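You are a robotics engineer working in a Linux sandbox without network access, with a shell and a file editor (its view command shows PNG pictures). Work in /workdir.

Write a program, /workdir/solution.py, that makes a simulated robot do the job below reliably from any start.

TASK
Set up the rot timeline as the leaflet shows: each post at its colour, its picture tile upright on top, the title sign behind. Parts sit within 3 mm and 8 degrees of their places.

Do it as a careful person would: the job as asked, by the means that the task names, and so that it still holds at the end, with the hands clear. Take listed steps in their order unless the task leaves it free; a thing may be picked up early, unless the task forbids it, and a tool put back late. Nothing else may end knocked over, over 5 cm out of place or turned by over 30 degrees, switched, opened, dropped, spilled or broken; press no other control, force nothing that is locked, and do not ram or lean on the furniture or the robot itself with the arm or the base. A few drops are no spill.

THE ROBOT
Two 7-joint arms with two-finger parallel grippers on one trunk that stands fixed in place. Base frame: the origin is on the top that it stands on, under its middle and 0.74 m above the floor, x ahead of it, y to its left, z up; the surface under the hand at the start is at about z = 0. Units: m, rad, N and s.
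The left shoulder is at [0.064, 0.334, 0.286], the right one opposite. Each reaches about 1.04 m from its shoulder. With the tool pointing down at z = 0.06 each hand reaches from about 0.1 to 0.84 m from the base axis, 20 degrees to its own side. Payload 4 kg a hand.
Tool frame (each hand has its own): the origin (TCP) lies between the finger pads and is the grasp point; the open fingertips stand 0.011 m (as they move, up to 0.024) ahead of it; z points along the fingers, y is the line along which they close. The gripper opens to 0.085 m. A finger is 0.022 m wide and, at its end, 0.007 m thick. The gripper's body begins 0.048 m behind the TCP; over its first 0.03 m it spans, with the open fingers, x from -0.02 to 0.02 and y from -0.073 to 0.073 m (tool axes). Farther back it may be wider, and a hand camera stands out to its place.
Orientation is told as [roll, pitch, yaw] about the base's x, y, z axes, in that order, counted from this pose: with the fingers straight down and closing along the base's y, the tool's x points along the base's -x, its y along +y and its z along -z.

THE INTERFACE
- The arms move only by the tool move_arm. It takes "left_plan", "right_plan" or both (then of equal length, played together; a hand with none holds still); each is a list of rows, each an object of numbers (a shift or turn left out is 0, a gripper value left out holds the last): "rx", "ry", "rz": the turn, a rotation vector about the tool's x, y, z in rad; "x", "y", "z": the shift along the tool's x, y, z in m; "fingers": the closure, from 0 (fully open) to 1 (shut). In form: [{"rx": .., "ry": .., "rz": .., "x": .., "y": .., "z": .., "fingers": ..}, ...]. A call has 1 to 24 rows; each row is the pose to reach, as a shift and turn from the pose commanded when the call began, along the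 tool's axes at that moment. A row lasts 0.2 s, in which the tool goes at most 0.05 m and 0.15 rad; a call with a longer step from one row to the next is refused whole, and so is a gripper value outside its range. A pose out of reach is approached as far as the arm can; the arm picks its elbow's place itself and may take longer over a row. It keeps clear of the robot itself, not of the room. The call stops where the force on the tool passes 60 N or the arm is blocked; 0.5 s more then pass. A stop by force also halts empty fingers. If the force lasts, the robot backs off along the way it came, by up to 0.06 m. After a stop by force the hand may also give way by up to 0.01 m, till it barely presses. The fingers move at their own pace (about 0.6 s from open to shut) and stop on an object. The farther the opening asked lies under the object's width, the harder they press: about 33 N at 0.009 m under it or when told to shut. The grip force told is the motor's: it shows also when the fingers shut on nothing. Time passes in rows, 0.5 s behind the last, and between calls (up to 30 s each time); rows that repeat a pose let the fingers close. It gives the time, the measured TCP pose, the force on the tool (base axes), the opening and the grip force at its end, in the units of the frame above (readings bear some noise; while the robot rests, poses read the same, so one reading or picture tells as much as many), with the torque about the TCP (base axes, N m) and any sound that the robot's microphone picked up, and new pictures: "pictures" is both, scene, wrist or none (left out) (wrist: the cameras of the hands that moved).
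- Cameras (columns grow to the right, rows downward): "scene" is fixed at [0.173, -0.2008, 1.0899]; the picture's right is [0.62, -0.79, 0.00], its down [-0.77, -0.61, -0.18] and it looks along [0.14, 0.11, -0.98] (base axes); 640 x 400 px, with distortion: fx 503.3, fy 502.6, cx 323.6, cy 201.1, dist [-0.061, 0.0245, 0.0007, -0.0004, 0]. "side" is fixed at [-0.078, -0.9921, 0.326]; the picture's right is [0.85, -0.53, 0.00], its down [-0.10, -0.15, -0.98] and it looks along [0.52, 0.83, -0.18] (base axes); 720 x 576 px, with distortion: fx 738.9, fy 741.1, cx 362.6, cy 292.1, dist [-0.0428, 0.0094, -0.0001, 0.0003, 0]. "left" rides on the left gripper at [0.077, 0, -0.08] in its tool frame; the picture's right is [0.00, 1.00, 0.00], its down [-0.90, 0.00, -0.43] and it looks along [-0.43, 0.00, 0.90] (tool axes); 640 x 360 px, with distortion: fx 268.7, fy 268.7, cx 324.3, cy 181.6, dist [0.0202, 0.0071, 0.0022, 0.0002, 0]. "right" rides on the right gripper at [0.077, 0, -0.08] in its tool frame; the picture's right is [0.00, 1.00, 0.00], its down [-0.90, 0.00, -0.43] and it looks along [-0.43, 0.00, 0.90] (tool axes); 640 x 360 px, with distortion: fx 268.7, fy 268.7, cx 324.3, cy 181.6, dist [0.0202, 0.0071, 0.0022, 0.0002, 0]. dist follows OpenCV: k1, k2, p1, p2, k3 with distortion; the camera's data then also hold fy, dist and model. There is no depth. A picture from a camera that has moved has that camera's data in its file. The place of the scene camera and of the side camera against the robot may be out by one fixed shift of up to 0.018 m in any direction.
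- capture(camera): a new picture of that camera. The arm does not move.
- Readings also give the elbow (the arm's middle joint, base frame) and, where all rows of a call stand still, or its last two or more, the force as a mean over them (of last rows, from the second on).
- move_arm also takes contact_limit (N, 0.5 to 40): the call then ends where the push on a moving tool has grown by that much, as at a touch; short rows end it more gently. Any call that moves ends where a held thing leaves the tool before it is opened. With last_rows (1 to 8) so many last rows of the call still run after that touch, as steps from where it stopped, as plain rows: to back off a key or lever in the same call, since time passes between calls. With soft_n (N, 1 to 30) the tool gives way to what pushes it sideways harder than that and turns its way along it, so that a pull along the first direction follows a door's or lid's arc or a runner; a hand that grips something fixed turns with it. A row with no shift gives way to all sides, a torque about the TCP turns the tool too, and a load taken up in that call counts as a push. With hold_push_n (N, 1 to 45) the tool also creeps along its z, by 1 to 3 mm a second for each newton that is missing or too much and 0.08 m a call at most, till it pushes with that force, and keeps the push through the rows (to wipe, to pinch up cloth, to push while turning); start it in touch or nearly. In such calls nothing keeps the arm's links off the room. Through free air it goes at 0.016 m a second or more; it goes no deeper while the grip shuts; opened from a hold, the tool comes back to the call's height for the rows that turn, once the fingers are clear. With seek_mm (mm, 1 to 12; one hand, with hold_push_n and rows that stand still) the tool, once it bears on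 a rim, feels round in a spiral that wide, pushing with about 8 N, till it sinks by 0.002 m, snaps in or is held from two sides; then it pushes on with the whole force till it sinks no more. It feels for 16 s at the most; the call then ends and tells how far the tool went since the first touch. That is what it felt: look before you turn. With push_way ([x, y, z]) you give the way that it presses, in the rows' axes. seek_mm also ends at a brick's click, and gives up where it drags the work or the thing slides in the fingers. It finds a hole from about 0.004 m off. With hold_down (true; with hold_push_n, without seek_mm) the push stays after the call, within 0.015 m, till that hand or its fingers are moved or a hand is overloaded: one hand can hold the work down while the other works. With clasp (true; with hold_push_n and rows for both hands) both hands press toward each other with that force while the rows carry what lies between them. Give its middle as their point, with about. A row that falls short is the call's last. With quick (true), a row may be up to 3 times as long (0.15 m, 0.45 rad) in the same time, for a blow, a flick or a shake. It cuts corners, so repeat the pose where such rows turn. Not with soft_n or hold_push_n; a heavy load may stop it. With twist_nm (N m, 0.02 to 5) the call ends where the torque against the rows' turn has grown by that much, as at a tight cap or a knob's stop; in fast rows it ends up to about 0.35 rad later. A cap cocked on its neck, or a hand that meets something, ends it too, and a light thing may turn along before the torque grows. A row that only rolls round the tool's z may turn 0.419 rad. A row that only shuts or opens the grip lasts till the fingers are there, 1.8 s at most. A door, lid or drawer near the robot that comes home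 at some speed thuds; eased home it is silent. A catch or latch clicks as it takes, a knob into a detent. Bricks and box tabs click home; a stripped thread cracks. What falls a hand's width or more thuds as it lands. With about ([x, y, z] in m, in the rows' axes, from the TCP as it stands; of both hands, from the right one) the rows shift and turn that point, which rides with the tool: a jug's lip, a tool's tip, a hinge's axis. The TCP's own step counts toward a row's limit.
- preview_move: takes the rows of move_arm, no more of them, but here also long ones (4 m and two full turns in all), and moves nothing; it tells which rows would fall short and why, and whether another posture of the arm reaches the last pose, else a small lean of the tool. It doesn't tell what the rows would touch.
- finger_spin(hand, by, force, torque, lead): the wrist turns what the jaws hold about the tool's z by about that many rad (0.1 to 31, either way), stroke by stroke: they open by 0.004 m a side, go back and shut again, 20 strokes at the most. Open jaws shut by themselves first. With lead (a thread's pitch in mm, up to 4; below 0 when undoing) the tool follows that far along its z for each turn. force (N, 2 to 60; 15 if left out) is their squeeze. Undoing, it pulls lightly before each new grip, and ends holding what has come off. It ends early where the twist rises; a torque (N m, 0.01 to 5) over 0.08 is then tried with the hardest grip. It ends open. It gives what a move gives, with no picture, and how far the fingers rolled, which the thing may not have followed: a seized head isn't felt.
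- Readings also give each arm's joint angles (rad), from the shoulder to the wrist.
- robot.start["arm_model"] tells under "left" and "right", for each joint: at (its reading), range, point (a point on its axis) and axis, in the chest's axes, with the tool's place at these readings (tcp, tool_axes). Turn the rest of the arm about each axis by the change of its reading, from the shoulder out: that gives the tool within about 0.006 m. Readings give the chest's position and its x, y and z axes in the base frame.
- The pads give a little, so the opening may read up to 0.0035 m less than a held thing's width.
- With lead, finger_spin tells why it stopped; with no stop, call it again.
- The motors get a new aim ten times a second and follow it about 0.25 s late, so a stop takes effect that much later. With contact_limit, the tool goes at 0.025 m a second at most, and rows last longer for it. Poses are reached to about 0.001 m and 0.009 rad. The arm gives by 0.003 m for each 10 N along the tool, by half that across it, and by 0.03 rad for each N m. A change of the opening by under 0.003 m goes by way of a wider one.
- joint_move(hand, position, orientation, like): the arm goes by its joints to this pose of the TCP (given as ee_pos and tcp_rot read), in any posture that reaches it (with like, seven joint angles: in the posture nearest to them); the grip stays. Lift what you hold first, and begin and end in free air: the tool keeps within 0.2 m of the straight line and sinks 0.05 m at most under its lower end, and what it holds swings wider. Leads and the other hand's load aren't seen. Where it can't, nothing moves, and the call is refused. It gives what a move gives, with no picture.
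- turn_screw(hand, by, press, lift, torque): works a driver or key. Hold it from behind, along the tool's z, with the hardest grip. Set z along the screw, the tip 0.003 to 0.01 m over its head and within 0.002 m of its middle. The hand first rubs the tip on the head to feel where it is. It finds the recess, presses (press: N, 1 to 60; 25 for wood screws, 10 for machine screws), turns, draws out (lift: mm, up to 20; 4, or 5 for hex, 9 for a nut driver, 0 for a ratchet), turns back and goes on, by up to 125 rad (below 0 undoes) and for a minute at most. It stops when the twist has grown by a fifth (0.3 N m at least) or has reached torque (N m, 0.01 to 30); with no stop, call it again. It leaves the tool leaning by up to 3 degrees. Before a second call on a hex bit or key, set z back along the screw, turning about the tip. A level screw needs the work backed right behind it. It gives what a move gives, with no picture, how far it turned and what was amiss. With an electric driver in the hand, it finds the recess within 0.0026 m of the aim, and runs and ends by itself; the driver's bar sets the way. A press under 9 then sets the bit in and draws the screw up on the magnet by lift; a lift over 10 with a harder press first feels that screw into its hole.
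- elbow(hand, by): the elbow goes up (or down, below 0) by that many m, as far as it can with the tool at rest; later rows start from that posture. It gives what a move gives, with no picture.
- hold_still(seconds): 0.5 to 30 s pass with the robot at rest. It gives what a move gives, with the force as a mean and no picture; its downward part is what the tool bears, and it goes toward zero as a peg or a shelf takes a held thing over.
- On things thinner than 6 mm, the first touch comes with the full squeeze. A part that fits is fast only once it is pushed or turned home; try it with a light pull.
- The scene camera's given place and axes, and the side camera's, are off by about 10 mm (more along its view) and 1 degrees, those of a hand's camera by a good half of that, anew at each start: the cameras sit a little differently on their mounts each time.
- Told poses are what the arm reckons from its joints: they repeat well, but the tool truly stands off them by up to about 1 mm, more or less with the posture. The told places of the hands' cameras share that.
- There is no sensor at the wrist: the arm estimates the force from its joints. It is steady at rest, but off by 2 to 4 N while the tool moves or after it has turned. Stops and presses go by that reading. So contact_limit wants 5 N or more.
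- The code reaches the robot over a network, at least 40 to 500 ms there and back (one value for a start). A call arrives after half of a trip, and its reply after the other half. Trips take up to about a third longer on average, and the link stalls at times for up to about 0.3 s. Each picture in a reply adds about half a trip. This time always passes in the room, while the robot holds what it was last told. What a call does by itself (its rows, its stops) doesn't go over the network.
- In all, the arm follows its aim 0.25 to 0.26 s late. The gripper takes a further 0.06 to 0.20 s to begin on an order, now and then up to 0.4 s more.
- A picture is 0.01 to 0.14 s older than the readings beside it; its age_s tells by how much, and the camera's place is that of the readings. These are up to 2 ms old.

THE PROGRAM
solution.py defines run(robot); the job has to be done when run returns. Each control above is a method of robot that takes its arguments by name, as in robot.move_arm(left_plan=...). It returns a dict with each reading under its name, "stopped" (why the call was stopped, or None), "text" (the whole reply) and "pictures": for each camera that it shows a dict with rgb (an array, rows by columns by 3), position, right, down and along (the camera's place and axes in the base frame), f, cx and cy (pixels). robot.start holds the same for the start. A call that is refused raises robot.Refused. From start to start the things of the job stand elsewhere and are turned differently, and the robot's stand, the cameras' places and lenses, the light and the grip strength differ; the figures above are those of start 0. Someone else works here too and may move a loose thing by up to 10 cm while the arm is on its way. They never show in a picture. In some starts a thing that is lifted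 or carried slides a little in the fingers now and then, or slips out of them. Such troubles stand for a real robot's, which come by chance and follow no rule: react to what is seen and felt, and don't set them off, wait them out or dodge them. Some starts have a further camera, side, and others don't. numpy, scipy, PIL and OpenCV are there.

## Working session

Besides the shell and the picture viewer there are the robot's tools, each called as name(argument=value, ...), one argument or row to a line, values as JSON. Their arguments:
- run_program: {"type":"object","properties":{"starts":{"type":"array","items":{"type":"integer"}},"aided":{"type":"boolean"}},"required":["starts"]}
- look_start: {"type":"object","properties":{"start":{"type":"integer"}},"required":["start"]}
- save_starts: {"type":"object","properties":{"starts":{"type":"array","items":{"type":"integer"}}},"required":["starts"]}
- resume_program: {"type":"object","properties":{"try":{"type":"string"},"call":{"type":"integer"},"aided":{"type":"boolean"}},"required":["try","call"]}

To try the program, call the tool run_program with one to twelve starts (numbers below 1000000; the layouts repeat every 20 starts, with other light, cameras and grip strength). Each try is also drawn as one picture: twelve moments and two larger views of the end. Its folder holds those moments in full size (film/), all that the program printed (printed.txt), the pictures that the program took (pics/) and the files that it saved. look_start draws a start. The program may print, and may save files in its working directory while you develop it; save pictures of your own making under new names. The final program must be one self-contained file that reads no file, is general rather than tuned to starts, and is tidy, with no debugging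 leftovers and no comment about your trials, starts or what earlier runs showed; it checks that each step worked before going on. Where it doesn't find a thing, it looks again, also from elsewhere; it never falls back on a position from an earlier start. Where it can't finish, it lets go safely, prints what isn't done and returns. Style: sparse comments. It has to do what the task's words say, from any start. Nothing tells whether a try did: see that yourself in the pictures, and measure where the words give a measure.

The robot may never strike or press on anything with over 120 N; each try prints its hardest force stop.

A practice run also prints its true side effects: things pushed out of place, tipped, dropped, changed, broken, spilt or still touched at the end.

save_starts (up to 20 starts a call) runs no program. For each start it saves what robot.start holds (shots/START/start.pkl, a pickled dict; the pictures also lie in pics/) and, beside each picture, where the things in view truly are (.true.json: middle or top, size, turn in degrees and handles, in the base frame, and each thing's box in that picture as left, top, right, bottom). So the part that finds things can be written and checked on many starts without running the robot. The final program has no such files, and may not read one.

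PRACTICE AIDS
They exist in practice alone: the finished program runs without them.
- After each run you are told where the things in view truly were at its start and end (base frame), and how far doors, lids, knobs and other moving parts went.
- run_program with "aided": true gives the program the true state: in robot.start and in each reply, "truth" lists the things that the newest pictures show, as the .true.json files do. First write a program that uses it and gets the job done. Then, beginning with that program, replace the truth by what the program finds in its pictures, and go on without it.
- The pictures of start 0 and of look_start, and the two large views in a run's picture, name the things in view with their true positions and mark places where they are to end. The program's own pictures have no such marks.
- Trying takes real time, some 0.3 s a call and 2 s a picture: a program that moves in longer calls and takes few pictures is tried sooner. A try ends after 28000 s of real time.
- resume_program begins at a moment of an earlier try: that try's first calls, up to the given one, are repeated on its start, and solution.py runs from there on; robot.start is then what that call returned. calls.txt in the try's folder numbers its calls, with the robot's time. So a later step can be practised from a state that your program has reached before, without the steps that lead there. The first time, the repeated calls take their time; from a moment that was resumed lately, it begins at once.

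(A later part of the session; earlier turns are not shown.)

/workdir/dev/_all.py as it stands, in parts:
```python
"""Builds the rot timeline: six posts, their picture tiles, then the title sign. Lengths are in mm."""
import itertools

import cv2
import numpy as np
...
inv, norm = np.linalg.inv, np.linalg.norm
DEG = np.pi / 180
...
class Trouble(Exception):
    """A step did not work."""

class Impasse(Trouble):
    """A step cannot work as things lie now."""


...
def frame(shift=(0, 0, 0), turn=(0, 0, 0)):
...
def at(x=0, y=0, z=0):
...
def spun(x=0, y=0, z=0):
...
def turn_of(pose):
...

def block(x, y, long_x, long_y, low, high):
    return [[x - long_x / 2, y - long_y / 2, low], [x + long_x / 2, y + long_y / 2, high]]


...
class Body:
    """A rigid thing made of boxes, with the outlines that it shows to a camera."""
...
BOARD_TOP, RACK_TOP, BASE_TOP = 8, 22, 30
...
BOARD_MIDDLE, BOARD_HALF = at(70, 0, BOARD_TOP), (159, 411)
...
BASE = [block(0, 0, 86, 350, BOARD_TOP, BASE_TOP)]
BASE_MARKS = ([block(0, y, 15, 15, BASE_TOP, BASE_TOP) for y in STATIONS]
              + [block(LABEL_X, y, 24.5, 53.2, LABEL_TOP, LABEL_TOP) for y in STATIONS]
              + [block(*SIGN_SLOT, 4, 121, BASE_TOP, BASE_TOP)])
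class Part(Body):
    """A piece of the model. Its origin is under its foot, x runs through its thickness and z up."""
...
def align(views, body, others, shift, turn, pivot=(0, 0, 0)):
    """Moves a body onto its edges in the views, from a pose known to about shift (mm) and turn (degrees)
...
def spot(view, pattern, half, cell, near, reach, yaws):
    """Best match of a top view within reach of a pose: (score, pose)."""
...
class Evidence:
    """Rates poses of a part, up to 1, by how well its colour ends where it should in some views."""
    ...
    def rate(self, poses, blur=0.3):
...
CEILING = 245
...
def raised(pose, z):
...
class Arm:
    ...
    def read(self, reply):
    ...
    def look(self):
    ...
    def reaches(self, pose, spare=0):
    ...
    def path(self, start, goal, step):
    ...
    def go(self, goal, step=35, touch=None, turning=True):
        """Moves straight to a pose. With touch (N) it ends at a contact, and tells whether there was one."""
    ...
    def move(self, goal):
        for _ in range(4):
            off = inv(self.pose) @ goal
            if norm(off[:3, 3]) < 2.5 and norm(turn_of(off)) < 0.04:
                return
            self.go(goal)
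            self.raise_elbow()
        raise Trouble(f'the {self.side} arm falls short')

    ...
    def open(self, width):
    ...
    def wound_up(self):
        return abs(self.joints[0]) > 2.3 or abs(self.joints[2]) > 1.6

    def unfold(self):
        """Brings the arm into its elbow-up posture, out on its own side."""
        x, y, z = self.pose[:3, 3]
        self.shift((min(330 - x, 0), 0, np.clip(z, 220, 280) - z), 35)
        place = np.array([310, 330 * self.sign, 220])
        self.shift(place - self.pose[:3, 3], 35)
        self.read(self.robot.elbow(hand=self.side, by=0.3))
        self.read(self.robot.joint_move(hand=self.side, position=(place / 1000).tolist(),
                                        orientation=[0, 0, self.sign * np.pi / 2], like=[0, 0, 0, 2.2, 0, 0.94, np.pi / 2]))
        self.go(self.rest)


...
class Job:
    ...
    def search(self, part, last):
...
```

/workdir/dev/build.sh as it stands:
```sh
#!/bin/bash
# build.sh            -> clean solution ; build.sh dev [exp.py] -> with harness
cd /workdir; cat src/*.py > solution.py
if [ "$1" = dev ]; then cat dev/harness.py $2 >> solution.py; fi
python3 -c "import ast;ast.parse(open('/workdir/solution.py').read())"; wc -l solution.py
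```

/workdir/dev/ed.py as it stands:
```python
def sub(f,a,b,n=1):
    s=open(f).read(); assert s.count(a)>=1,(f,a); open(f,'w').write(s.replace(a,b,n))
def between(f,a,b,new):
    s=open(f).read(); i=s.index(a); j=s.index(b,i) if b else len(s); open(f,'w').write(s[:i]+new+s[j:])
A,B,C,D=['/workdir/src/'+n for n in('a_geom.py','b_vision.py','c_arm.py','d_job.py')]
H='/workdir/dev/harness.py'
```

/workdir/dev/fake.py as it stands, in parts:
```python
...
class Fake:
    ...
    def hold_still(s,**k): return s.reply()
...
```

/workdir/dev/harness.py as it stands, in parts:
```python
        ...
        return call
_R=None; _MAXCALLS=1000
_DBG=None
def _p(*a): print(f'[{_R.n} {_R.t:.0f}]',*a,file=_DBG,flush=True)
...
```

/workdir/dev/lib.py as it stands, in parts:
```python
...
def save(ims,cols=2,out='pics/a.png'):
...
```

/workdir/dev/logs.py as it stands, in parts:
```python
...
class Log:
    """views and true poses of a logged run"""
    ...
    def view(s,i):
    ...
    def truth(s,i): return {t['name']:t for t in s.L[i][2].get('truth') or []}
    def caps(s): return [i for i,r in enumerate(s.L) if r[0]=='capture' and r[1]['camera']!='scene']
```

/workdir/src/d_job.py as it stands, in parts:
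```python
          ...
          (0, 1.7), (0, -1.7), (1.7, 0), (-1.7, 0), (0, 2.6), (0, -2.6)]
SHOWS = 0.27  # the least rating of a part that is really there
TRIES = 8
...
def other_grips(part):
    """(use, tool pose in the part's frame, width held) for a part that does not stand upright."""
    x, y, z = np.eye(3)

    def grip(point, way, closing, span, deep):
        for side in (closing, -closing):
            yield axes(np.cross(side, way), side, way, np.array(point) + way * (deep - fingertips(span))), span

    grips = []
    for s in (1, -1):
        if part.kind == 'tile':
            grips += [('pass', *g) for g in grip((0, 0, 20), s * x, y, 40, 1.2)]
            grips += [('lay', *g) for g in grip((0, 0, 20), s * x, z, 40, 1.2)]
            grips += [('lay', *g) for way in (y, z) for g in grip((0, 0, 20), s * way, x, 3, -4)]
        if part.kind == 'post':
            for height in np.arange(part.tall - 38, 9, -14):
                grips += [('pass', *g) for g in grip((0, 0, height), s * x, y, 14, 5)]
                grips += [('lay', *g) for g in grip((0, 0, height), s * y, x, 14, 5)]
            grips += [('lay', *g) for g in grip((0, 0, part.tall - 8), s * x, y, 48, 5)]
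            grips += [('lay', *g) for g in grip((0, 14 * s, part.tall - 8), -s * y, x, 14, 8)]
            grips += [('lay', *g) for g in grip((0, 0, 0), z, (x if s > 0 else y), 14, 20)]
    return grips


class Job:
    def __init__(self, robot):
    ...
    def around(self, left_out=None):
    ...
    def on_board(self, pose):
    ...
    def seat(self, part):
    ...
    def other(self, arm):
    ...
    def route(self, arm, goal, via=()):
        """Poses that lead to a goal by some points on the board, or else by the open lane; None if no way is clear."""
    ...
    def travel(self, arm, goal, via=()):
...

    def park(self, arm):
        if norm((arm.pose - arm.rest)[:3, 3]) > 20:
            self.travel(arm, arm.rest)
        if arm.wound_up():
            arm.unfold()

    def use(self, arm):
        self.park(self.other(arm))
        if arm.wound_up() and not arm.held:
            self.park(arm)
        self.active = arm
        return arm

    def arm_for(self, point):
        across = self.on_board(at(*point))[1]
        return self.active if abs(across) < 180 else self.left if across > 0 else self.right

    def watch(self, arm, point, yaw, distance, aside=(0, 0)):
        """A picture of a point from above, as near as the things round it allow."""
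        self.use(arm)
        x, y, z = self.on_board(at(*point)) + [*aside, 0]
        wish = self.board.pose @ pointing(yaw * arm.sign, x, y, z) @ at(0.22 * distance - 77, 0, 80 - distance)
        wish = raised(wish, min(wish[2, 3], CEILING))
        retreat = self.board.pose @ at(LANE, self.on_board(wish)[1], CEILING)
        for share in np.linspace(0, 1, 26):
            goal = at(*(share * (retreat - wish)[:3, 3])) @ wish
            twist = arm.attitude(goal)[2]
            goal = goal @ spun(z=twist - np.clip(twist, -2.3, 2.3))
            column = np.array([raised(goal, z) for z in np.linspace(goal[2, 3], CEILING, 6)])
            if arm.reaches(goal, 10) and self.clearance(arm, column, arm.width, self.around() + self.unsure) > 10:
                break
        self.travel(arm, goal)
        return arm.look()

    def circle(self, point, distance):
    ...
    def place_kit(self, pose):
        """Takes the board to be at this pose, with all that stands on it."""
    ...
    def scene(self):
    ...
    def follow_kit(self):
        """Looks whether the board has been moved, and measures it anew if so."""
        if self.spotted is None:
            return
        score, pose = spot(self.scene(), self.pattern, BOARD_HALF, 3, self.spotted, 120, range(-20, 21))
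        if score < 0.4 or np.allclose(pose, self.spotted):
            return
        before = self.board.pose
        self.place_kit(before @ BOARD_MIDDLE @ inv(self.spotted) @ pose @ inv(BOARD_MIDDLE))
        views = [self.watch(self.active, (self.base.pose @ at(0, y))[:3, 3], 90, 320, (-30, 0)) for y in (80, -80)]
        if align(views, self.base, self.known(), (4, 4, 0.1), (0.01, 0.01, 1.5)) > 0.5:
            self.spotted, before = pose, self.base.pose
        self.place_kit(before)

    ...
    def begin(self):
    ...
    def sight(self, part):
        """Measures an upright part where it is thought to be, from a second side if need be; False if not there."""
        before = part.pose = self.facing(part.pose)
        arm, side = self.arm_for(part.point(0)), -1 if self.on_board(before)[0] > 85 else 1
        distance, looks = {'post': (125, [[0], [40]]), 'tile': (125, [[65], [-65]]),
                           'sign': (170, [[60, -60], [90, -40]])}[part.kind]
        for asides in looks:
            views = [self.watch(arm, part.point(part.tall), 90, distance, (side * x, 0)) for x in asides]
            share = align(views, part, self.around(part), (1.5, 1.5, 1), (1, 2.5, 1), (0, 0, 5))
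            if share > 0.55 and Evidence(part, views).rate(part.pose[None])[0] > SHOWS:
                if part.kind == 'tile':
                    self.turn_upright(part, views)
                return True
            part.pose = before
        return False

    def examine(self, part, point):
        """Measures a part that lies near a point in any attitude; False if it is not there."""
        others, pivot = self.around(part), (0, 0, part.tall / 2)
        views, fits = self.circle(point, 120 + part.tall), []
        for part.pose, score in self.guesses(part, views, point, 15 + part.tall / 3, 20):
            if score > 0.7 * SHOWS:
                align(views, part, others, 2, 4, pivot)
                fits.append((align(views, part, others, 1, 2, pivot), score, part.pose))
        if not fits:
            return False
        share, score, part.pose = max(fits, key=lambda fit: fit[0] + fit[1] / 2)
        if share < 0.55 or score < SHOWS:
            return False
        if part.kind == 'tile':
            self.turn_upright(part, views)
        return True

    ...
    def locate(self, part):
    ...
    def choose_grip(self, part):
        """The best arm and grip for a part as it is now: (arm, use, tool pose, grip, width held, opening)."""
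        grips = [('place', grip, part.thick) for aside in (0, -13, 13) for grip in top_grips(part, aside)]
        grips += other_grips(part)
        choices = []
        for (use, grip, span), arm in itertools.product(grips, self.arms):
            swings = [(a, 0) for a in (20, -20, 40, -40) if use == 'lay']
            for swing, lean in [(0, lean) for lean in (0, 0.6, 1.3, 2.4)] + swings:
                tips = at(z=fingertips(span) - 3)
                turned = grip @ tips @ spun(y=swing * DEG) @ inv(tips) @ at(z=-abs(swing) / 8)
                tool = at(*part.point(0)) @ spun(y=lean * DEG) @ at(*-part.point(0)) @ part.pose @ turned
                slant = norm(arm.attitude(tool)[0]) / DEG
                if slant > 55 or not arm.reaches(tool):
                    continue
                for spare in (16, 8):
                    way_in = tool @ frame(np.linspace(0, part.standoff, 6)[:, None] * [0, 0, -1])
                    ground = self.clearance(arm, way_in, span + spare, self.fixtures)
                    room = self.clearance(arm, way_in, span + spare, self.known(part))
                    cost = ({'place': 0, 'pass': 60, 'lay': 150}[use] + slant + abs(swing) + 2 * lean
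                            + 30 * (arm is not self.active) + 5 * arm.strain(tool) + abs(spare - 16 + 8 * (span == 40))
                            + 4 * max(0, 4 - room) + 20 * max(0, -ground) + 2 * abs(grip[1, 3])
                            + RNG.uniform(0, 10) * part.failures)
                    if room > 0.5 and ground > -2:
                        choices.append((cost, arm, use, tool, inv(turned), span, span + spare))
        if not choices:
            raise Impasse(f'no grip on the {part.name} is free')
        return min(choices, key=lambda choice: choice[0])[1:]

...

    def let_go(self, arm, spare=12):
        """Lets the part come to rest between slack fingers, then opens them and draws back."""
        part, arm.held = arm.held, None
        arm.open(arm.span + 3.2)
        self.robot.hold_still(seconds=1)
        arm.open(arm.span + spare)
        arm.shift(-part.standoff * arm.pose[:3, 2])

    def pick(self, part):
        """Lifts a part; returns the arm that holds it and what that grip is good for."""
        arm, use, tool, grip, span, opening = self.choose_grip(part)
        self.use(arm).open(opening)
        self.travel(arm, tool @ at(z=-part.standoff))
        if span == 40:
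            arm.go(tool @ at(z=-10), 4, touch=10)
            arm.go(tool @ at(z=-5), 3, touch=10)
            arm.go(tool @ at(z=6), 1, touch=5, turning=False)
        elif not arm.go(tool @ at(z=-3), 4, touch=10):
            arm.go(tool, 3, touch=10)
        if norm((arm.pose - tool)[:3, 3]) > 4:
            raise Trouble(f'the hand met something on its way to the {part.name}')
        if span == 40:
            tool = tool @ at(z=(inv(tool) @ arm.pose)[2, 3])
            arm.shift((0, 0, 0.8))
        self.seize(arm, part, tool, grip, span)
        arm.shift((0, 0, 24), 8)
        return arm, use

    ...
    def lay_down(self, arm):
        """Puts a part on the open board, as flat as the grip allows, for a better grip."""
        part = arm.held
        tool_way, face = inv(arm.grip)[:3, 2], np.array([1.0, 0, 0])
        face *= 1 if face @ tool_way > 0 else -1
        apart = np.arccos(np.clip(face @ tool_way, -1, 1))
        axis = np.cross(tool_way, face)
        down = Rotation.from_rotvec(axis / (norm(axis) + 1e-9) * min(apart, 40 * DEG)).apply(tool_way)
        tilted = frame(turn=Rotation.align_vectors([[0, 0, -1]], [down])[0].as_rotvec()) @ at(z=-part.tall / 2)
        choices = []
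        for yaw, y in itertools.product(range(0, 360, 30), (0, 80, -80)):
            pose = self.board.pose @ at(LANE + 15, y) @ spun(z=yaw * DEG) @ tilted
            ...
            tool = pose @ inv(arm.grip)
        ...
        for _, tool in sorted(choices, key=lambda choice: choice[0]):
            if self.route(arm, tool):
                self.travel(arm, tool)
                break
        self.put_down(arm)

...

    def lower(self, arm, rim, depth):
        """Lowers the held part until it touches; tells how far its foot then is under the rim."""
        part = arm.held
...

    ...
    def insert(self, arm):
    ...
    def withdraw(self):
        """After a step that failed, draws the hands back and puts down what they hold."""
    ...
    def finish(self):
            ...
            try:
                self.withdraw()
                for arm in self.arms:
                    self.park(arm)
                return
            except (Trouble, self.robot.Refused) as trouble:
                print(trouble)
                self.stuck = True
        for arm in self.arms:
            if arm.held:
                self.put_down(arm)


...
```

View /workdir/pics/a.png

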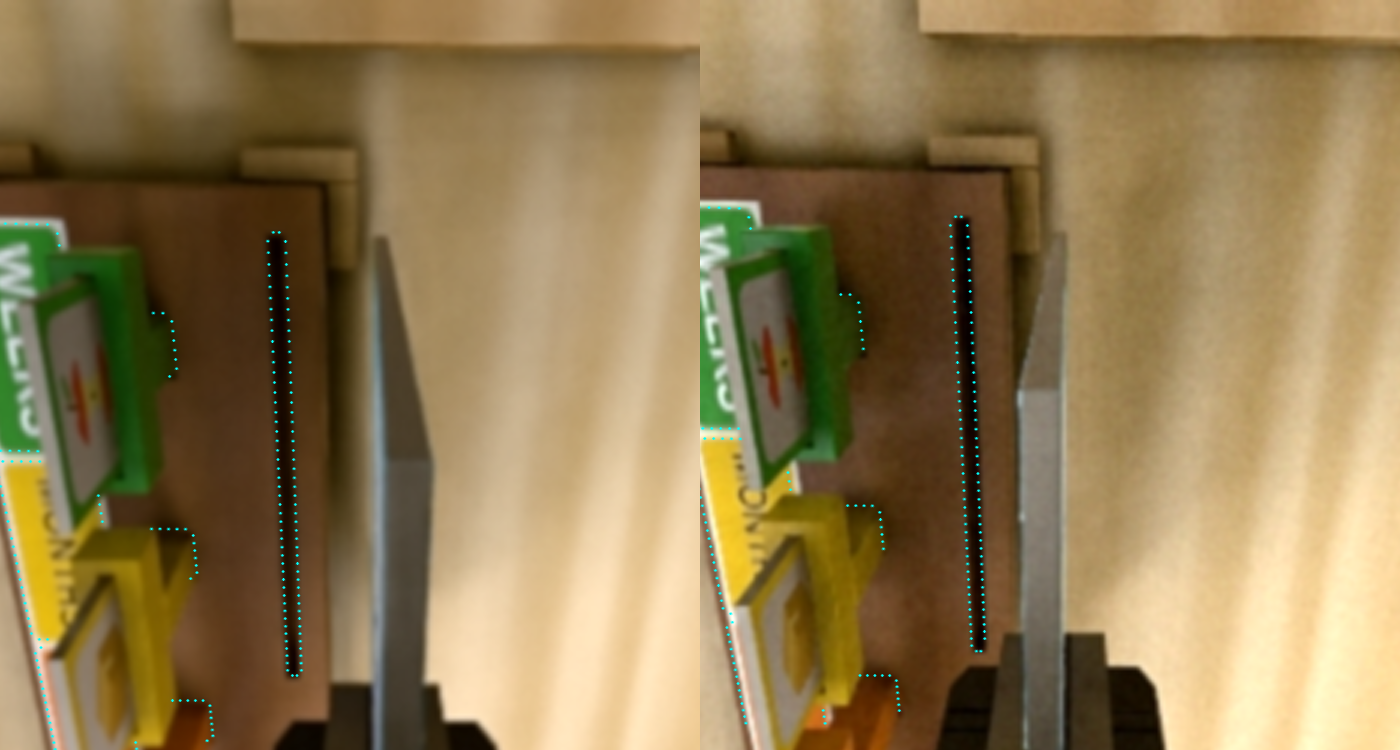

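```bash
cd /workdir && python3 - <<'E'
import sys; sys.path.insert(0,'dev')
from ed import *
sub(A,"import itertools\n","import itertools\nfrom contextlib import suppress\n")
sub(A,'''class Impasse(Trouble):''','''class OutOfReach(Trouble):
    """An arm did not get to where it was sent."""


class Impasse(Trouble):''')
sub(A,"def block(",'''def levelled(pose, pivot):
    """The pose with its most upright axis set plumb, if it nearly is."""
    axis = pose[:3, np.abs(pose[2, :3]).argmax()]
    turn = np.cross(axis * np.sign(axis[2]), [0, 0, 1])
    point = (pose @ at(*pivot))[:3, 3]
    return frame(point, turn) @ at(*-point) @ pose if norm(turn) < 3.5 * DEG else pose


def block(''')
sub(C,"raise Trouble(f'the {self.side} arm falls short')","raise OutOfReach(f'the {self.side} arm falls short')")
sub(C,"        return abs(self.joints[0]) > 2.3 or abs(self.joints[2]) > 1.6\n",
"        return (np.abs(self.joints)[[0, 2, 4]] > [2.3, 1.6, 1.9]).any() or self.joints[5] < -0.8\n")
sub(C,"""        x, y, z = self.pose[:3, 3]
        self.shift((min(330 - x, 0), 0, np.clip(z, 220, 280) - z), 35)
        place = np.array([310, 330 * self.sign, 220])
""","""        x, y, z = self.pose[:3, 3]
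        self.shift((0, 0, np.clip(z, CEILING, 280) - z), 35)
        self.shift((min(330 - x, 0), 0, 0), 35)
        place = np.array([310, 330 * self.sign, CEILING])
""")
sub(C,"        self.go(self.rest)","        self.go(raised(self.rest, CEILING))\n        self.go(self.rest)")
between(D,"    def park(","    def arm_for(",'''    def park(self, arm):
        def away():
            return norm((arm.pose - arm.rest)[:3, 3]) > 20

        if away() and not arm.wound_up():
            with suppress(OutOfReach):
                self.travel(arm, arm.rest)
        if away() or arm.wound_up():
            arm.unfold()

    def use(self, arm):
        self.park(self.other(arm))
        if arm.wound_up() and not arm.held:
            arm.unfold()
        self.active = arm
        return arm

''')
sub(D,"""        self.travel(arm, goal)
        return arm.look()
""","""        with suppress(OutOfReach):
            self.travel(arm, goal)
        return arm.look()
""")
sub(D,"arm.reaches(goal, 10) and","arm.reaches(goal, 20) and")
sub(D,"""            if self.route(arm, tool):
                self.travel(arm, tool)
""","""            if self.route(arm, tool):
                with suppress(OutOfReach):
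                    self.travel(arm, tool)
""")
sub(D,"""        score, pose = spot(self.scene(), self.pattern, BOARD_HALF, 3, self.spotted, 120, range(-20, 21))
        if score < 0.4 or np.allclose(pose, self.spotted):
            return
        before = self.board.pose
        self.place_kit(before @ BOARD_MIDDLE @ inv(self.spotted) @ pose @ inv(BOARD_MIDDLE))
""","""        for arm in self.arms:
            if not arm.held:
                self.park(arm)
        score, pose = spot(self.scene(), self.pattern, BOARD_HALF, 3, self.spotted, 120, range(-20, 21))
        before, move = self.board.pose, inv(self.spotted) @ pose
        if score < 0.42 or (norm(move[:3, 3]) < 5 and norm(turn_of(move)) < 0.5 * DEG):
            return
        self.place_kit(before @ BOARD_MIDDLE @ move @ inv(BOARD_MIDDLE))
""")
sub(D,"SHOWS = 0.27 ","SHOWS = 0.2 ")
sub(D,"""            if share > 0.55 and Evidence(part, views).rate(part.pose[None])[0] > SHOWS:
                if part.kind == 'tile':
""","""            rating = Evidence(part, views).rate(part.pose[None])[0]
            if share > 0.5 and share + rating > 0.85:
                if part.kind == 'tile':
""")
sub(D,"            if score > 0.7 * SHOWS:\n","            if score > SHOWS:\n")
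sub(D,"""        share, score, part.pose = max(fits, key=lambda fit: fit[0] + fit[1] / 2)
        if share < 0.55 or score < SHOWS:
            return False
""","""        share, _, pose = max(fits, key=lambda fit: fit[0] + fit[1] / 2)
        if share < 0.56:
            return False
        part.pose = levelled(pose, pivot)
""")
sub(D,"""            swings = [(a, 0) for a in (20, -20, 40, -40) if use == 'lay']
            for swing, lean in [(0, lean) for lean in (0, 0.6, 1.3, 2.4)] + swings:
""","""            swings = [(a, 0) for a in (20, -20, 40, -40) if use == 'lay']
            leans = [(0, a) for a in (0.6, 1.3, 2.4) if use == 'place']
            for swing, lean in [(0, 0)] + leans + swings:
""")
sub(D,"            arm.shift((0, 0, 0.8))\n","")
between(D,"        if part.kind == 'tile':\n            holder = self.posts","    def lower(",'''        if part.kind == 'tile':
            holder = self.posts[part.index]
            mark = Part('post', part.index)
            shift, turn, pivot = (1, 1, 0.5), (0.3, 0.3, 1.5), (0, 0, holder.tall)
        else:
            holder = self.base
            mark = Body(BASE, None, BASE_MARKS[-1:] if part is self.sign else BASE_MARKS)
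            shift, turn, pivot = (1.5, 1.5, 0.6), (0.1, 0.1, 0.3), (0, self.on_board(part.pose)[1], BASE_TOP)
        mark.pose = holder.pose
        share = align([view], mark, self.around(holder), shift, turn, pivot)
        if share > 0.6:
            holder.pose = mark.pose
        return share > 0.45

''')
sub(H,"_MAXCALLS=1000","_MAXCALLS=1500")
E
cat > dev/exp_sign.py <<'E'
def experiment(robot):
    job=Job(robot); job.begin(); s=job.sign; plain=Job.let_go
    def wall(self,arm,spare=12):
        P=arm.pose@arm.grip; R=self.seat(s).copy(); R[:3,3]=P[:3,3]
        arm.go(R@at(2,0,2)@spun(y=0.3*DEG)@inv(arm.grip),1); arm.shift((0,0,-7),1,touch=5); s.pose=self.seat(s); plain(self,arm)
    def twice(self,arm,spare=12):
        arm.held=None; arm.open(6.2); arm.open(0); arm.held=s; plain(self,arm); s.pose=self.seat(s)
    def unload(self,arm,spare=12):
        arm.shift((0,0,3)); arm.shift((0,0,-8),0.5,touch=5); plain(self,arm); s.pose=self.seat(s)
    job.locate(s)
    for f in (plain,wall,twice,unload)*4:
        Job.let_go=f
        try:
            arm,use=job.pick(s); job.insert(arm); robot.hold_still(seconds=3); job.locate(s)
            t=robot.truth['title sign']; _p('RESULT',f.__name__,np.array(t['centre'])*1000-job.seat(s)[:3,3],t['tilt'],'seen',(s.point(67.5)-job.seat(s)[:3,3]),round(s.pose[0,2]/DEG,1))
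        except Trouble as e: print(e); job.stuck=True; Job.let_go=plain; job.withdraw(); job.locate(s)
E
sed -i 's/^    def let_go(self, arm, spare=12):/    def let_go(self, arm, spare=12):/' src/d_job.py; dev/build.sh dev dev/exp_sign.py; cd dev;  timeout 500 python3 fake.py 3 "{'blue post':[200]}" "['blue post','title sign']" | tail -5
```

```text
1358 solution.py
the blue post slipped out
blue post None
title sign None
cpu 76 calls 137 time 107
seed 3 [ 290. -110.] bad [] hits []
```

run_program(
  starts=[16,17,18],
  aided=true,
)

```text
start 16: the program ran to its end; ended at 827 s after 570 calls; force stops 0; side effects: none; picture: runs/013_start16/film.png
truly, at the start (base frame, m): green post middle [0.285, 0.285, 0.035], turned -90.0 degrees; apple core tile middle [0.365, -0.305, 0.034], turned -90.0 degrees; yellow post middle [0.285, 0.225, 0.042], turned -90.0 degrees; carton tile middle [0.285, -0.245, 0.034], turned -90.0 degrees; orange post middle [0.285, 0.345, 0.049], turned -90.0 degrees; shirt tile middle [0.365, -0.365, 0.034], turned -90.0 degrees; red post middle [0.365, 0.225, 0.056], turned -90.0 degrees; tin can tile middle [0.285, -0.305, 0.034], turned -90.0 degrees; purple post middle [0.365, 0.345, 0.063], turned -90.0 degrees; bottle tile middle [0.365, -0.245, 0.034], turned -90.0 degrees; blue post middle [0.365, 0.285, 0.07], turned -90.0 degrees; cracked cup tile middle [0.285, -0.365, 0.034], turned -90.0 degrees; title sign middle [0.437, -0.305, 0.08], turned -90.0 degrees; timeline leaflet middle [0.585, 0.004, 0.133], turned -91.0 degrees; timeline board middle [0.31, -0.01, 0.014], turned -90.0 degrees; timeline base middle [0.24, -0.01, 0.019], turned -90.0 degrees
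truly, at the end (base frame, m): green post middle [0.285, 0.285, 0.035], turned -90.0 degrees; apple core tile middle [0.365, -0.305, 0.034], turned -90.0 degrees; yellow post middle [0.285, 0.225, 0.042], turned -90.0 degrees; carton tile middle [0.285, -0.245, 0.034], turned -90.0 degrees; orange post middle [0.285, 0.345, 0.049], turned -90.0 degrees; shirt tile middle [0.365, -0.365, 0.034], turned -90.0 degrees; red post middle [0.365, 0.225, 0.056], turned -90.0 degrees; tin can tile middle [0.285, -0.305, 0.034], turned -90.0 degrees; purple post middle [0.365, 0.345, 0.063], turned -90.0 degrees; bottle tile middle [0.365, -0.245, 0.034], turned -90.0 degrees; blue post middle [0.365, 0.285, 0.07], turned -90.0 degrees; cracked cup tile middle [0.285, -0.365, 0.034], turned -90.0 degrees; title sign middle [0.273, 0.096, 0.084], turned -90.0 degrees; orange t-shirt middle [0.254, 0.557, 0.03], its own corners (two of the hem, then the upper outer ends) [[0.286, 0.568, 0.009], [0.26, 0.575, 0.001], [0.196, 0.643, 0.001], [0.281, 0.457, 0.002]], the middle of its top edge [0.21, 0.54, 0.002], 22% lying open; timeline base middle [0.241, -0.009, 0.019], turned -90.0 degrees; timeline board middle [0.31, -0.01, 0.014], turned -90.0 degrees
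cpu 21 calls 570 time 826.8

start 17: the program ran to its end; ended at 699 s after 484 calls; force stops 0; side effects: none; picture: runs/013_start17/film.png
truly, at the start (base frame, m): green post middle [0.335, 0.235, 0.035], turned -90.0 degrees; apple core tile middle [0.415, -0.355, 0.034], turned -90.0 degrees; yellow post middle [0.335, 0.175, 0.042], turned -90.0 degrees; carton tile middle [0.335, -0.295, 0.034], turned -90.0 degrees; orange post middle [0.335, 0.295, 0.049], turned -90.0 degrees; shirt tile middle [0.415, -0.415, 0.034], turned -90.0 degrees; red post middle [0.415, 0.175, 0.056], turned -90.0 degrees; tin can tile middle [0.335, -0.355, 0.034], turned -90.0 degrees; purple post middle [0.415, 0.295, 0.063], turned -90.0 degrees; bottle tile middle [0.415, -0.295, 0.034], turned -90.0 degrees; blue post middle [0.415, 0.235, 0.07], turned -90.0 degrees; cracked cup tile middle [0.335, -0.415, 0.034], turned -90.0 degrees; title sign middle [0.487, -0.355, 0.08], turned -90.0 degrees; timeline base middle [0.29, -0.06, 0.019], turned -90.0 degrees; timeline board middle [0.36, -0.06, 0.014], turned -90.0 degrees; timeline leaflet middle [0.625, -0.06, 0.133], turned -90.0 degrees
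truly, at the end (base frame, m): green post middle [0.335, 0.235, 0.035], turned -90.0 degrees; apple core tile middle [0.415, -0.355, 0.034], turned -90.0 degrees; yellow post middle [0.335, 0.175, 0.042], turned -90.0 degrees; carton tile middle [0.335, -0.295, 0.034], turned -90.0 degrees; orange post middle [0.335, 0.295, 0.049], turned -90.0 degrees; red post middle [0.415, 0.175, 0.056], turned -90.0 degrees; tin can tile middle [0.335, -0.355, 0.034], turned -90.0 degrees; purple post middle [0.415, 0.295, 0.063], turned -90.0 degrees; bottle tile middle [0.415, -0.295, 0.034], turned -90.0 degrees; blue post middle [0.415, 0.235, 0.07], turned -90.0 degrees; cracked cup tile middle [0.335, -0.415, 0.034], turned -90.0 degrees; title sign middle [0.325, 0.045, 0.084], turned -90.0 degrees; orange t-shirt middle [0.304, 0.507, 0.03], its own corners (two of the hem, then the upper outer ends) [[0.336, 0.518, 0.009], [0.31, 0.525, 0.001], [0.246, 0.593, 0.001], [0.331, 0.407, 0.002]], the middle of its top edge [0.26, 0.49, 0.002], 22% lying open; timeline base middle [0.291, -0.06, 0.019], turned -90.0 degrees; timeline board middle [0.36, -0.06, 0.014], turned -90.0 degrees; timeline leaflet middle [0.625, -0.06, 0.133], turned -90.0 degrees
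cpu 22 calls 484 time 698.7

start 18: the program ran to its end; ended at 841 s after 491 calls; force stops 0; side effects: none; picture: runs/013_start18/film.png
truly, at the start (base frame, m): green post middle [0.335, 0.235, 0.035], turned -90.0 degrees; apple core tile middle [0.415, -0.355, 0.034], turned -90.0 degrees; yellow post middle [0.335, 0.175, 0.042], turned -90.0 degrees; carton tile middle [0.335, -0.295, 0.034], turned -90.0 degrees; orange post middle [0.335, 0.295, 0.049], turned -90.0 degrees; shirt tile middle [0.415, -0.415, 0.034], turned -90.0 degrees; red post middle [0.415, 0.175, 0.056], turned -90.0 degrees; tin can tile middle [0.335, -0.355, 0.034], turned -90.0 degrees; purple post middle [0.415, 0.295, 0.063], turned -90.0 degrees; bottle tile middle [0.415, -0.295, 0.034], turned -90.0 degrees; blue post middle [0.415, 0.235, 0.07], turned -90.0 degrees; cracked cup tile middle [0.335, -0.415, 0.034], turned -90.0 degrees; title sign middle [0.487, -0.355, 0.08], turned -90.0 degrees; timeline leaflet middle [0.625, -0.06, 0.133], turned -90.0 degrees; timeline board middle [0.36, -0.06, 0.014], turned -90.0 degrees; timeline base middle [0.29, -0.06, 0.019], turned -90.0 degrees
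truly, at the end (base frame, m): green post middle [0.335, 0.235, 0.035], turned -90.0 degrees; apple core tile middle [0.415, -0.355, 0.034], turned -90.0 degrees; yellow post middle [0.335, 0.175, 0.042], turned -90.0 degrees; carton tile middle [0.335, -0.295, 0.034], turned -90.0 degrees; orange post middle [0.335, 0.295, 0.049], turned -90.0 degrees; shirt tile middle [0.415, -0.415, 0.034], turned -90.0 degrees; red post middle [0.415, 0.175, 0.056], turned -90.0 degrees; tin can tile middle [0.335, -0.355, 0.034], turned -90.0 degrees; purple post middle [0.415, 0.295, 0.063], turned -90.0 degrees; bottle tile middle [0.415, -0.295, 0.034], turned -90.0 degrees; blue post middle [0.415, 0.235, 0.07], turned -90.0 degrees; cracked cup tile middle [0.335, -0.415, 0.034], turned -90.0 degrees; title sign middle [0.325, 0.045, 0.084], turned -90.0 degrees; orange t-shirt middle [0.304, 0.507, 0.03], its own corners (two of the hem, then the upper outer ends) [[0.336, 0.518, 0.009], [0.31, 0.525, 0.001], [0.246, 0.593, 0.001], [0.331, 0.407, 0.002]], the middle of its top edge [0.26, 0.49, 0.002], 22% lying open; timeline base middle [0.29, -0.06, 0.019], turned -90.0 degrees; timeline board middle [0.36, -0.06, 0.014], turned -90.0 degrees
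cpu 23 calls 491 time 840.2
```

```bash
cd /workdir && for v in let_go wall twice unload; do grep -h "RESULT $v" runs/013_*/debug.txt | sed 's/.*RESULT //; s/\[/ /g; s/\]/ /g' | awk '{printf "%s ", ($1!=p? $1": ":""); p=$1; printf "(%.1f %.1f|%s) ", $2,$7,$10} END{print ""}'; done; for s in 16 17 18; do grep -c sunk runs/013_start$s/debug.txt; grep TROUBLE runs/013_start$s/debug.txt; done
```

```text
let_go:  (0.3 0.2|-0.1)  (0.7 0.2|-0.1)  (0.3 0.2|-0.2)  (1.9 1.9|1.6)  (0.0 1.5|1.1)  (0.3 1.8|1.2)  (0.6 2.0|1.3)  (0.4 2.0|1.0)  (2.2 1.7|1.2)  (0.4 -0.1|-0.0)  (0.5 0.1|-0.0)  (-1.3 -1.8|-1.3) 
wall:  (3.3 2.3|1.7)  (2.7 2.0|1.4)  (1.4 1.2|0.9)  (2.0 1.9|1.3)  (0.8 2.2|1.2)  (-0.4 0.9|1.0)  (-0.5 0.6|-0.1)  (1.8 2.4|2.2)  (3.1 2.5|1.6)  (1.5 1.8|1.2)  (1.3 1.4|1.1)  (3.9 3.5|1.8) 
twice:  (1.6 1.2|0.9)  (1.4 1.4|1.1)  (-1.6 -2.1|-2.4)  (1.9 1.2|1.2)  (-4.0 -2.6|-2.0)  (-1.2 -0.3|-0.1)  (-1.4 -0.2|-0.1)  (-1.0 0.2|-0.1)  (-0.7 -0.3|-0.0)  (-1.6 -1.8|-1.4)  (1.4 1.4|1.1)  (1.7 1.5|1.2) 
unload:  (-0.2 -1.1|-1.1)  (1.6 1.9|1.1)  (2.0 1.4|1.1)  (-1.2 -1.6|-1.2)  (-0.3 1.3|1.1)  (-1.0 -0.3|-0.2)  (0.8 2.3|2.0)  (-0.1 1.1|1.0)  (3.6 3.2|2.7)  (2.4 2.8|2.5)  (2.7 2.2|1.7)  (1.6 1.3|1.1) 
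39
19
21
```

```bash
cd /workdir && for s in 16 17 18; do echo "-- $s"; python3 - $s <<'E'
import sys,re
t=open(f'runs/013_start{sys.argv[1]}/debug.txt').read()
for b in t.split('== insert')[1:]:
    b=b.split('== sight')[0]; s=re.findall(r'sunk (\S+)',b); a=re.findall(r'align (?:title sign|base) (q \S+ \[.*?\] \[.*?\])(?: true d=(\[.*?\]))?',b)
    if len(s)>1 or sys.argv[1]=='16': print(len(s),re.sub(r' +',' ',f'{a[0][0]} true {a[0][1]} | {a[1][0]}'))
E
done
```

```text
-- 16
1 q 0.84 [-0.34 0.36 1.39] [-0.09 0.27 -0.02] true [ 0.73 -0.7 -0.91] | q 1.00 [-0.07 1.15 0.47] [-0.02 -0.01 0.08]
2 q 0.79 [0.16 0.26 0.56] [-0.03 0.14 -0.04] true [ 0.65 -1.02 -1.25] | q 1.00 [0.03 0.31 0.15] [-0. -0. 0.02]
7 q 0.89 [-0.09 0.04 1.63] [ 0.03 0.17 -0.03] true [ 0.46 -0.75 -2.38] | q 1.00 [0.74 0.08 0.08] [-0. -0. 0.01]
1 q 0.85 [-0.5 0.42 1.97] [0.02 0.18 0.01] true [ 0.26 -0.62 -2.01] | q 1.00 [-0.24 0.32 0.16] [-0.01 -0. -0.03]
1 q 0.84 [-0.29 0.5 1.75] [ 0.06 0.15 -0.01] true [ 0.23 -0.68 -1.76] | q 1.00 [ 0.12 -0.16 0.08] [-0. -0. -0.04]
1 q 0.88 [-0.27 0.52 0.96] [ 0.02 0.19 -0.05] true [ 0.62 -1.08 -1.19] | q 1.00 [ 0. 0.21 -0.05] [0. 0. 0.01]
1 q 0.90 [-0.38 0.33 1.08] [-0.04 0.18 -0.01] true [ 0.97 -1.03 -1.98] | q 1.00 [ 0.3 -0.17 -0.07] [ 0. 0. -0.02]
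1 q 0.96 [-0.55 0.59 2.14] [0.11 0.22 0.04] true [ 0.55 -0.58 -2.9 ] | q 1.00 [-0.23 -0.16 0.08] [-0. -0. -0.]
1 q 0.83 [-0.47 0.38 1.54] [-0.02 0.18 0.06] true [ 0.83 -1.03 -2.34] | q 1.00 [0.3 0.09 0.03] [-0. -0. -0.]
1 q 0.87 [0.1 0.21 0.52] [-0.01 0.03 -0.08] true [ 0.35 -0.76 -2.07] | q 1.00 [-0.08 0.19 -0.07] [0. 0. 0.01]
1 q 0.92 [-0.53 0.6 1.62] [0.06 0.22 0.05] true [ 0.83 -1.35 -2.27] | q 1.00 [-0.03 -0.02 0.16] [-0. -0. 0.01]
17 q 0.51 [-0.79 -1.69 0.67] [0.01 0.5 0. ] true [ -8.87 0.82 -24.34] | q 0.57 [ 1.14 -0.33 -0. ] [0. 0. 0.06]
1 q 0.84 [-0.51 0.17 1.09] [-0.04 0.16 0.01] true [ 0.74 -1.01 -0.96] | q 1.00 [ 0.1 -0.52 -0. ] [0. 0. 0.01]
1 q 0.91 [-0.54 0.24 1.1 ] [-0.1 0.03 0.04] true [ 0.59 -0.78 -2.08] | q 1.00 [-0.1 0.06 -0.14] [0.01 0. 0.02]
1 q 0.89 [-0.61 0.25 1.38] [-0.03 0.11 0.05] true [ 0.13 -0.62 -1.47] | q 1.00 [ 0.11 0.01 -0.22] [ 0.01 0. -0.01]
1 q 0.97 [ 0.08 -0.06 1.74] [ 0.07 0.08 -0.05] true [ 0.14 -1.06 -1.42] | q 1.00 [0.13 0.12 0.14] [-0. -0. 0.01]
-- 17
2 q 0.87 [0.42 0.24 1.31] [-0.03 -0.1 -0.02] true [-0.82 0.04 -1.74] | q 1.00 [0.37 0.21 0.17] [-0.01 -0. -0.04]
3 q 0.94 [ 0.25 -0.78 -1.54] [ 0.13 -0.01 0.19] true [-1.71 0.42 0.65] | q 1.00 [ 0.1 0.08 -0.03] [0. 0. 0.02]
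-- 18
4 q 0.96 [-0.1 -0.58 -0.58] [-0.14 -0.2 0.08] true [ 0.58 -0.33 0.39] | q 1.00 [-0.15 -0.14 -0.13] [0.01 0. 0.02]
3 q 0.93 [0.14 0.01 0.8 ] [ 0.03 -0.25 0.05] true [ 0.61 -0.5 -0.36] | q 1.00 [0.23 0.2 0.01] [-0. 0. -0.01]
```

```bash
cd /workdir && python3 - <<'E'
t=open('runs/013_start16/debug.txt').read()
b=t.split('== pick')[12]
L=[l[:150] for l in b.split('\n') if 'sunk' in l or 'align' in l or 'touch' in l or '==' in l or 'TROUBLE' in l or 'open' in l]
print('\n'.join([l[:130] for l in b.split('\n')[5:12]])); print('...'); print('\n'.join(L[5:14])); print('...'); print('\n'.join(L[-14:]))
E
cd dev; python3 - <<'E'
from t6 import *
L=Log('013_start16'); i=int(re.search(r'\[(\d+) \d+\]    align title sign q 0.51',L.txt)[1]); j=min(c for c in L.caps() if c>i and L.L[c][1]['camera']=='right')
print(i,j,L.truth(i)['title sign'],L.truth(j)['title sign'])
for k in range(i-5,i): r=L.L[k][2]; print(k,r['stopped'],r['right_opening'],r['right_force'],r['right_grip_force'],r['right_ee_pos'],r.get('sound'))
save([np.uint8(L.view(k).image.clip(0,255)) for k in (i,j)],2)
E
```

```text
[375 560]       go r [269.6  96.5 128.6] err [-0.5 -1.  -0.2] [ 2. -3. -4.]  q [ 0.9  0.6 -0.4  1.7  0.4  0.9  0.1] w 18.7
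[376 561]       go r [269.7  96.4 125.6] err [ 0.7  0.4 -0. ] [-3.  4. -4.]  q [ 0.8  0.6 -0.4  1.7  0.4  0.9  0.1] w 18.7
[377 562]       open r 0 -> 2.9
[378 563]       go r [270.3  96.9 149.6] err [-0.3 -0.2  0.2] [ 0.  1. -0.]  q [ 0.8  0.6 -0.5  1.6  0.4  1.   0.1] w 2.9
[378 563] == insert right title sign
[379 564]       go r [270.   96.7 155. ] err [0.2 0.  0. ] [ 0.  0. -0.]  q [ 0.8  0.6 -0.5  1.6  0.4  1.   0.1] w 2.9
[380 565]       go r [297.6  96.6 155. ] err [-7.6  0.5 -0.8] [-6. 37.  8.]  q [ 0.8  0.6 -0.5  1.6  0.3  1.   0.3] w 5.3
...
[386 571]       go r [274.5  98.2 143.3] err [ 0.9 -0.7  5.4] [-2.  7. -1.] touch q [ 0.8  0.6 -0.5  1.6  0.3  1.   0.2] w 2.9
[386 571] sunk -9.4
[389 577]       go r [272.   97.6 144.7] err [-0.3  0.1  4.1] [-0. -0.  2.] touch q [ 0.8  0.6 -0.5  1.6  0.3  1.   0.2] w 2.9
[393 581]       go r [274.5  99.  130.8] err [-0.1 -0.2 18.3] [-2.  2.  1.] touch q [ 0.8  0.6 -0.5  1.6  0.3  1.   0.2] w 2.9
[393 581] sunk -0.3
[397 586]       go r [274.5  97.4 130.8] err [-0.2  0.4 18.3] [ 2. -0. -1.] touch q [ 0.8  0.6 -0.5  1.6  0.3  1.   0.2] w 2.9
[397 586] sunk -0.3
[399 588]       go r [275.3  98.2 156.8] err [-0.6 -0.9  3.9] [ 9.  2. -1.] touch q [ 0.8  0.6 -0.5  1.6  0.3  1.   0.2] w 2.9
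[399 588] sunk -11.9
...
[439 639] sunk -0.3
[440 640] == follow_kit 
[444 642]    align title sign q 0.75 [ 0.83  1.66 -1.79] [ 0.03 -0.4   0.02] true d=[  0.3   -0.71 -13.34] yaw -90.0 tilt 0
[444 642]    align base q 1.00 [0.35 0.77 0.07] [-0.   -0.    0.04] 
[448 648]       go r [274.   97.4 132.7] err [-0.  -0.2 16.5] [ 1.  2. -2.] touch q [ 0.8  0.6 -0.5  1.6  0.3  1.   0.2] w 2.9
[448 648] sunk 1.5
[451 652]       go r [269.6  98.  144.9] err [-0.2 -0.6 18.2] [ 4. -0. -0.] touch q [ 0.8  0.6 -0.5  1.6  0.3  1.   0.2] w 2.9
[455 659]       go r [274.   98.2 145.1] err [ 0.2 -0.8  4. ] [ 5. -1. -2.] touch q [ 0.8  0.6 -0.5  1.6  0.3  1.   0.2] w 2.9
[455 659] sunk 14.0
[457 663]       go r [274.1  97.4 143.8] err [-0.1  0.3  5.4] [-0. -0. -0.] touch q [ 0.8  0.6 -0.5  1.6  0.3  1.   0.2] w 2.9
[458 664]       open r 6.2 -> 6.5
[460 667]       open r 15 -> 15.1
[462 672] == sight title sign 
[467 676]    align title sign q 0.91 [ 0.17 -0.46 -0.49] [-0.16  1.1   0.15] true d=[ 0.7  -0.63 -0.08] yaw -90.0 tilt 1
382 444 {'name': 'title sign', 'centre': [0.286, 0.095, 0.089], 'size': [0.12, 0.003, 0.135], 'yaw': -90.0, 'tilt': 11, 'foot_top_z': [0.023, 0.156]} {'name': 'title sign', 'centre': [0.298, 0.097, 0.098], 'size': [0.12, 0.003, 0.135], 'yaw': -90.0, 'tilt': 0, 'foot_top_z': [0.03, 0.166]}
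377 None 0.0029 [-0.7, -0.7, 0.3] 39.3 [0.2703, 0.0969, 0.1256] None
378 None 0.0029 [-2.2, -2.8, -2.2] 40.0 [0.27, 0.0967, 0.1498] None
379 None 0.0029 [-0.9, -1.7, -3.0] 40.1 [0.2702, 0.0967, 0.155] None
380 None 0.0053 [-10.4, -0.1, -1.1] 41.2 [0.29, 0.0971, 0.1542] None
381 None 0.0067 [-12.4, -2.5, -2.1] 44.3 [0.2966, 0.0966, 0.1541] None
```

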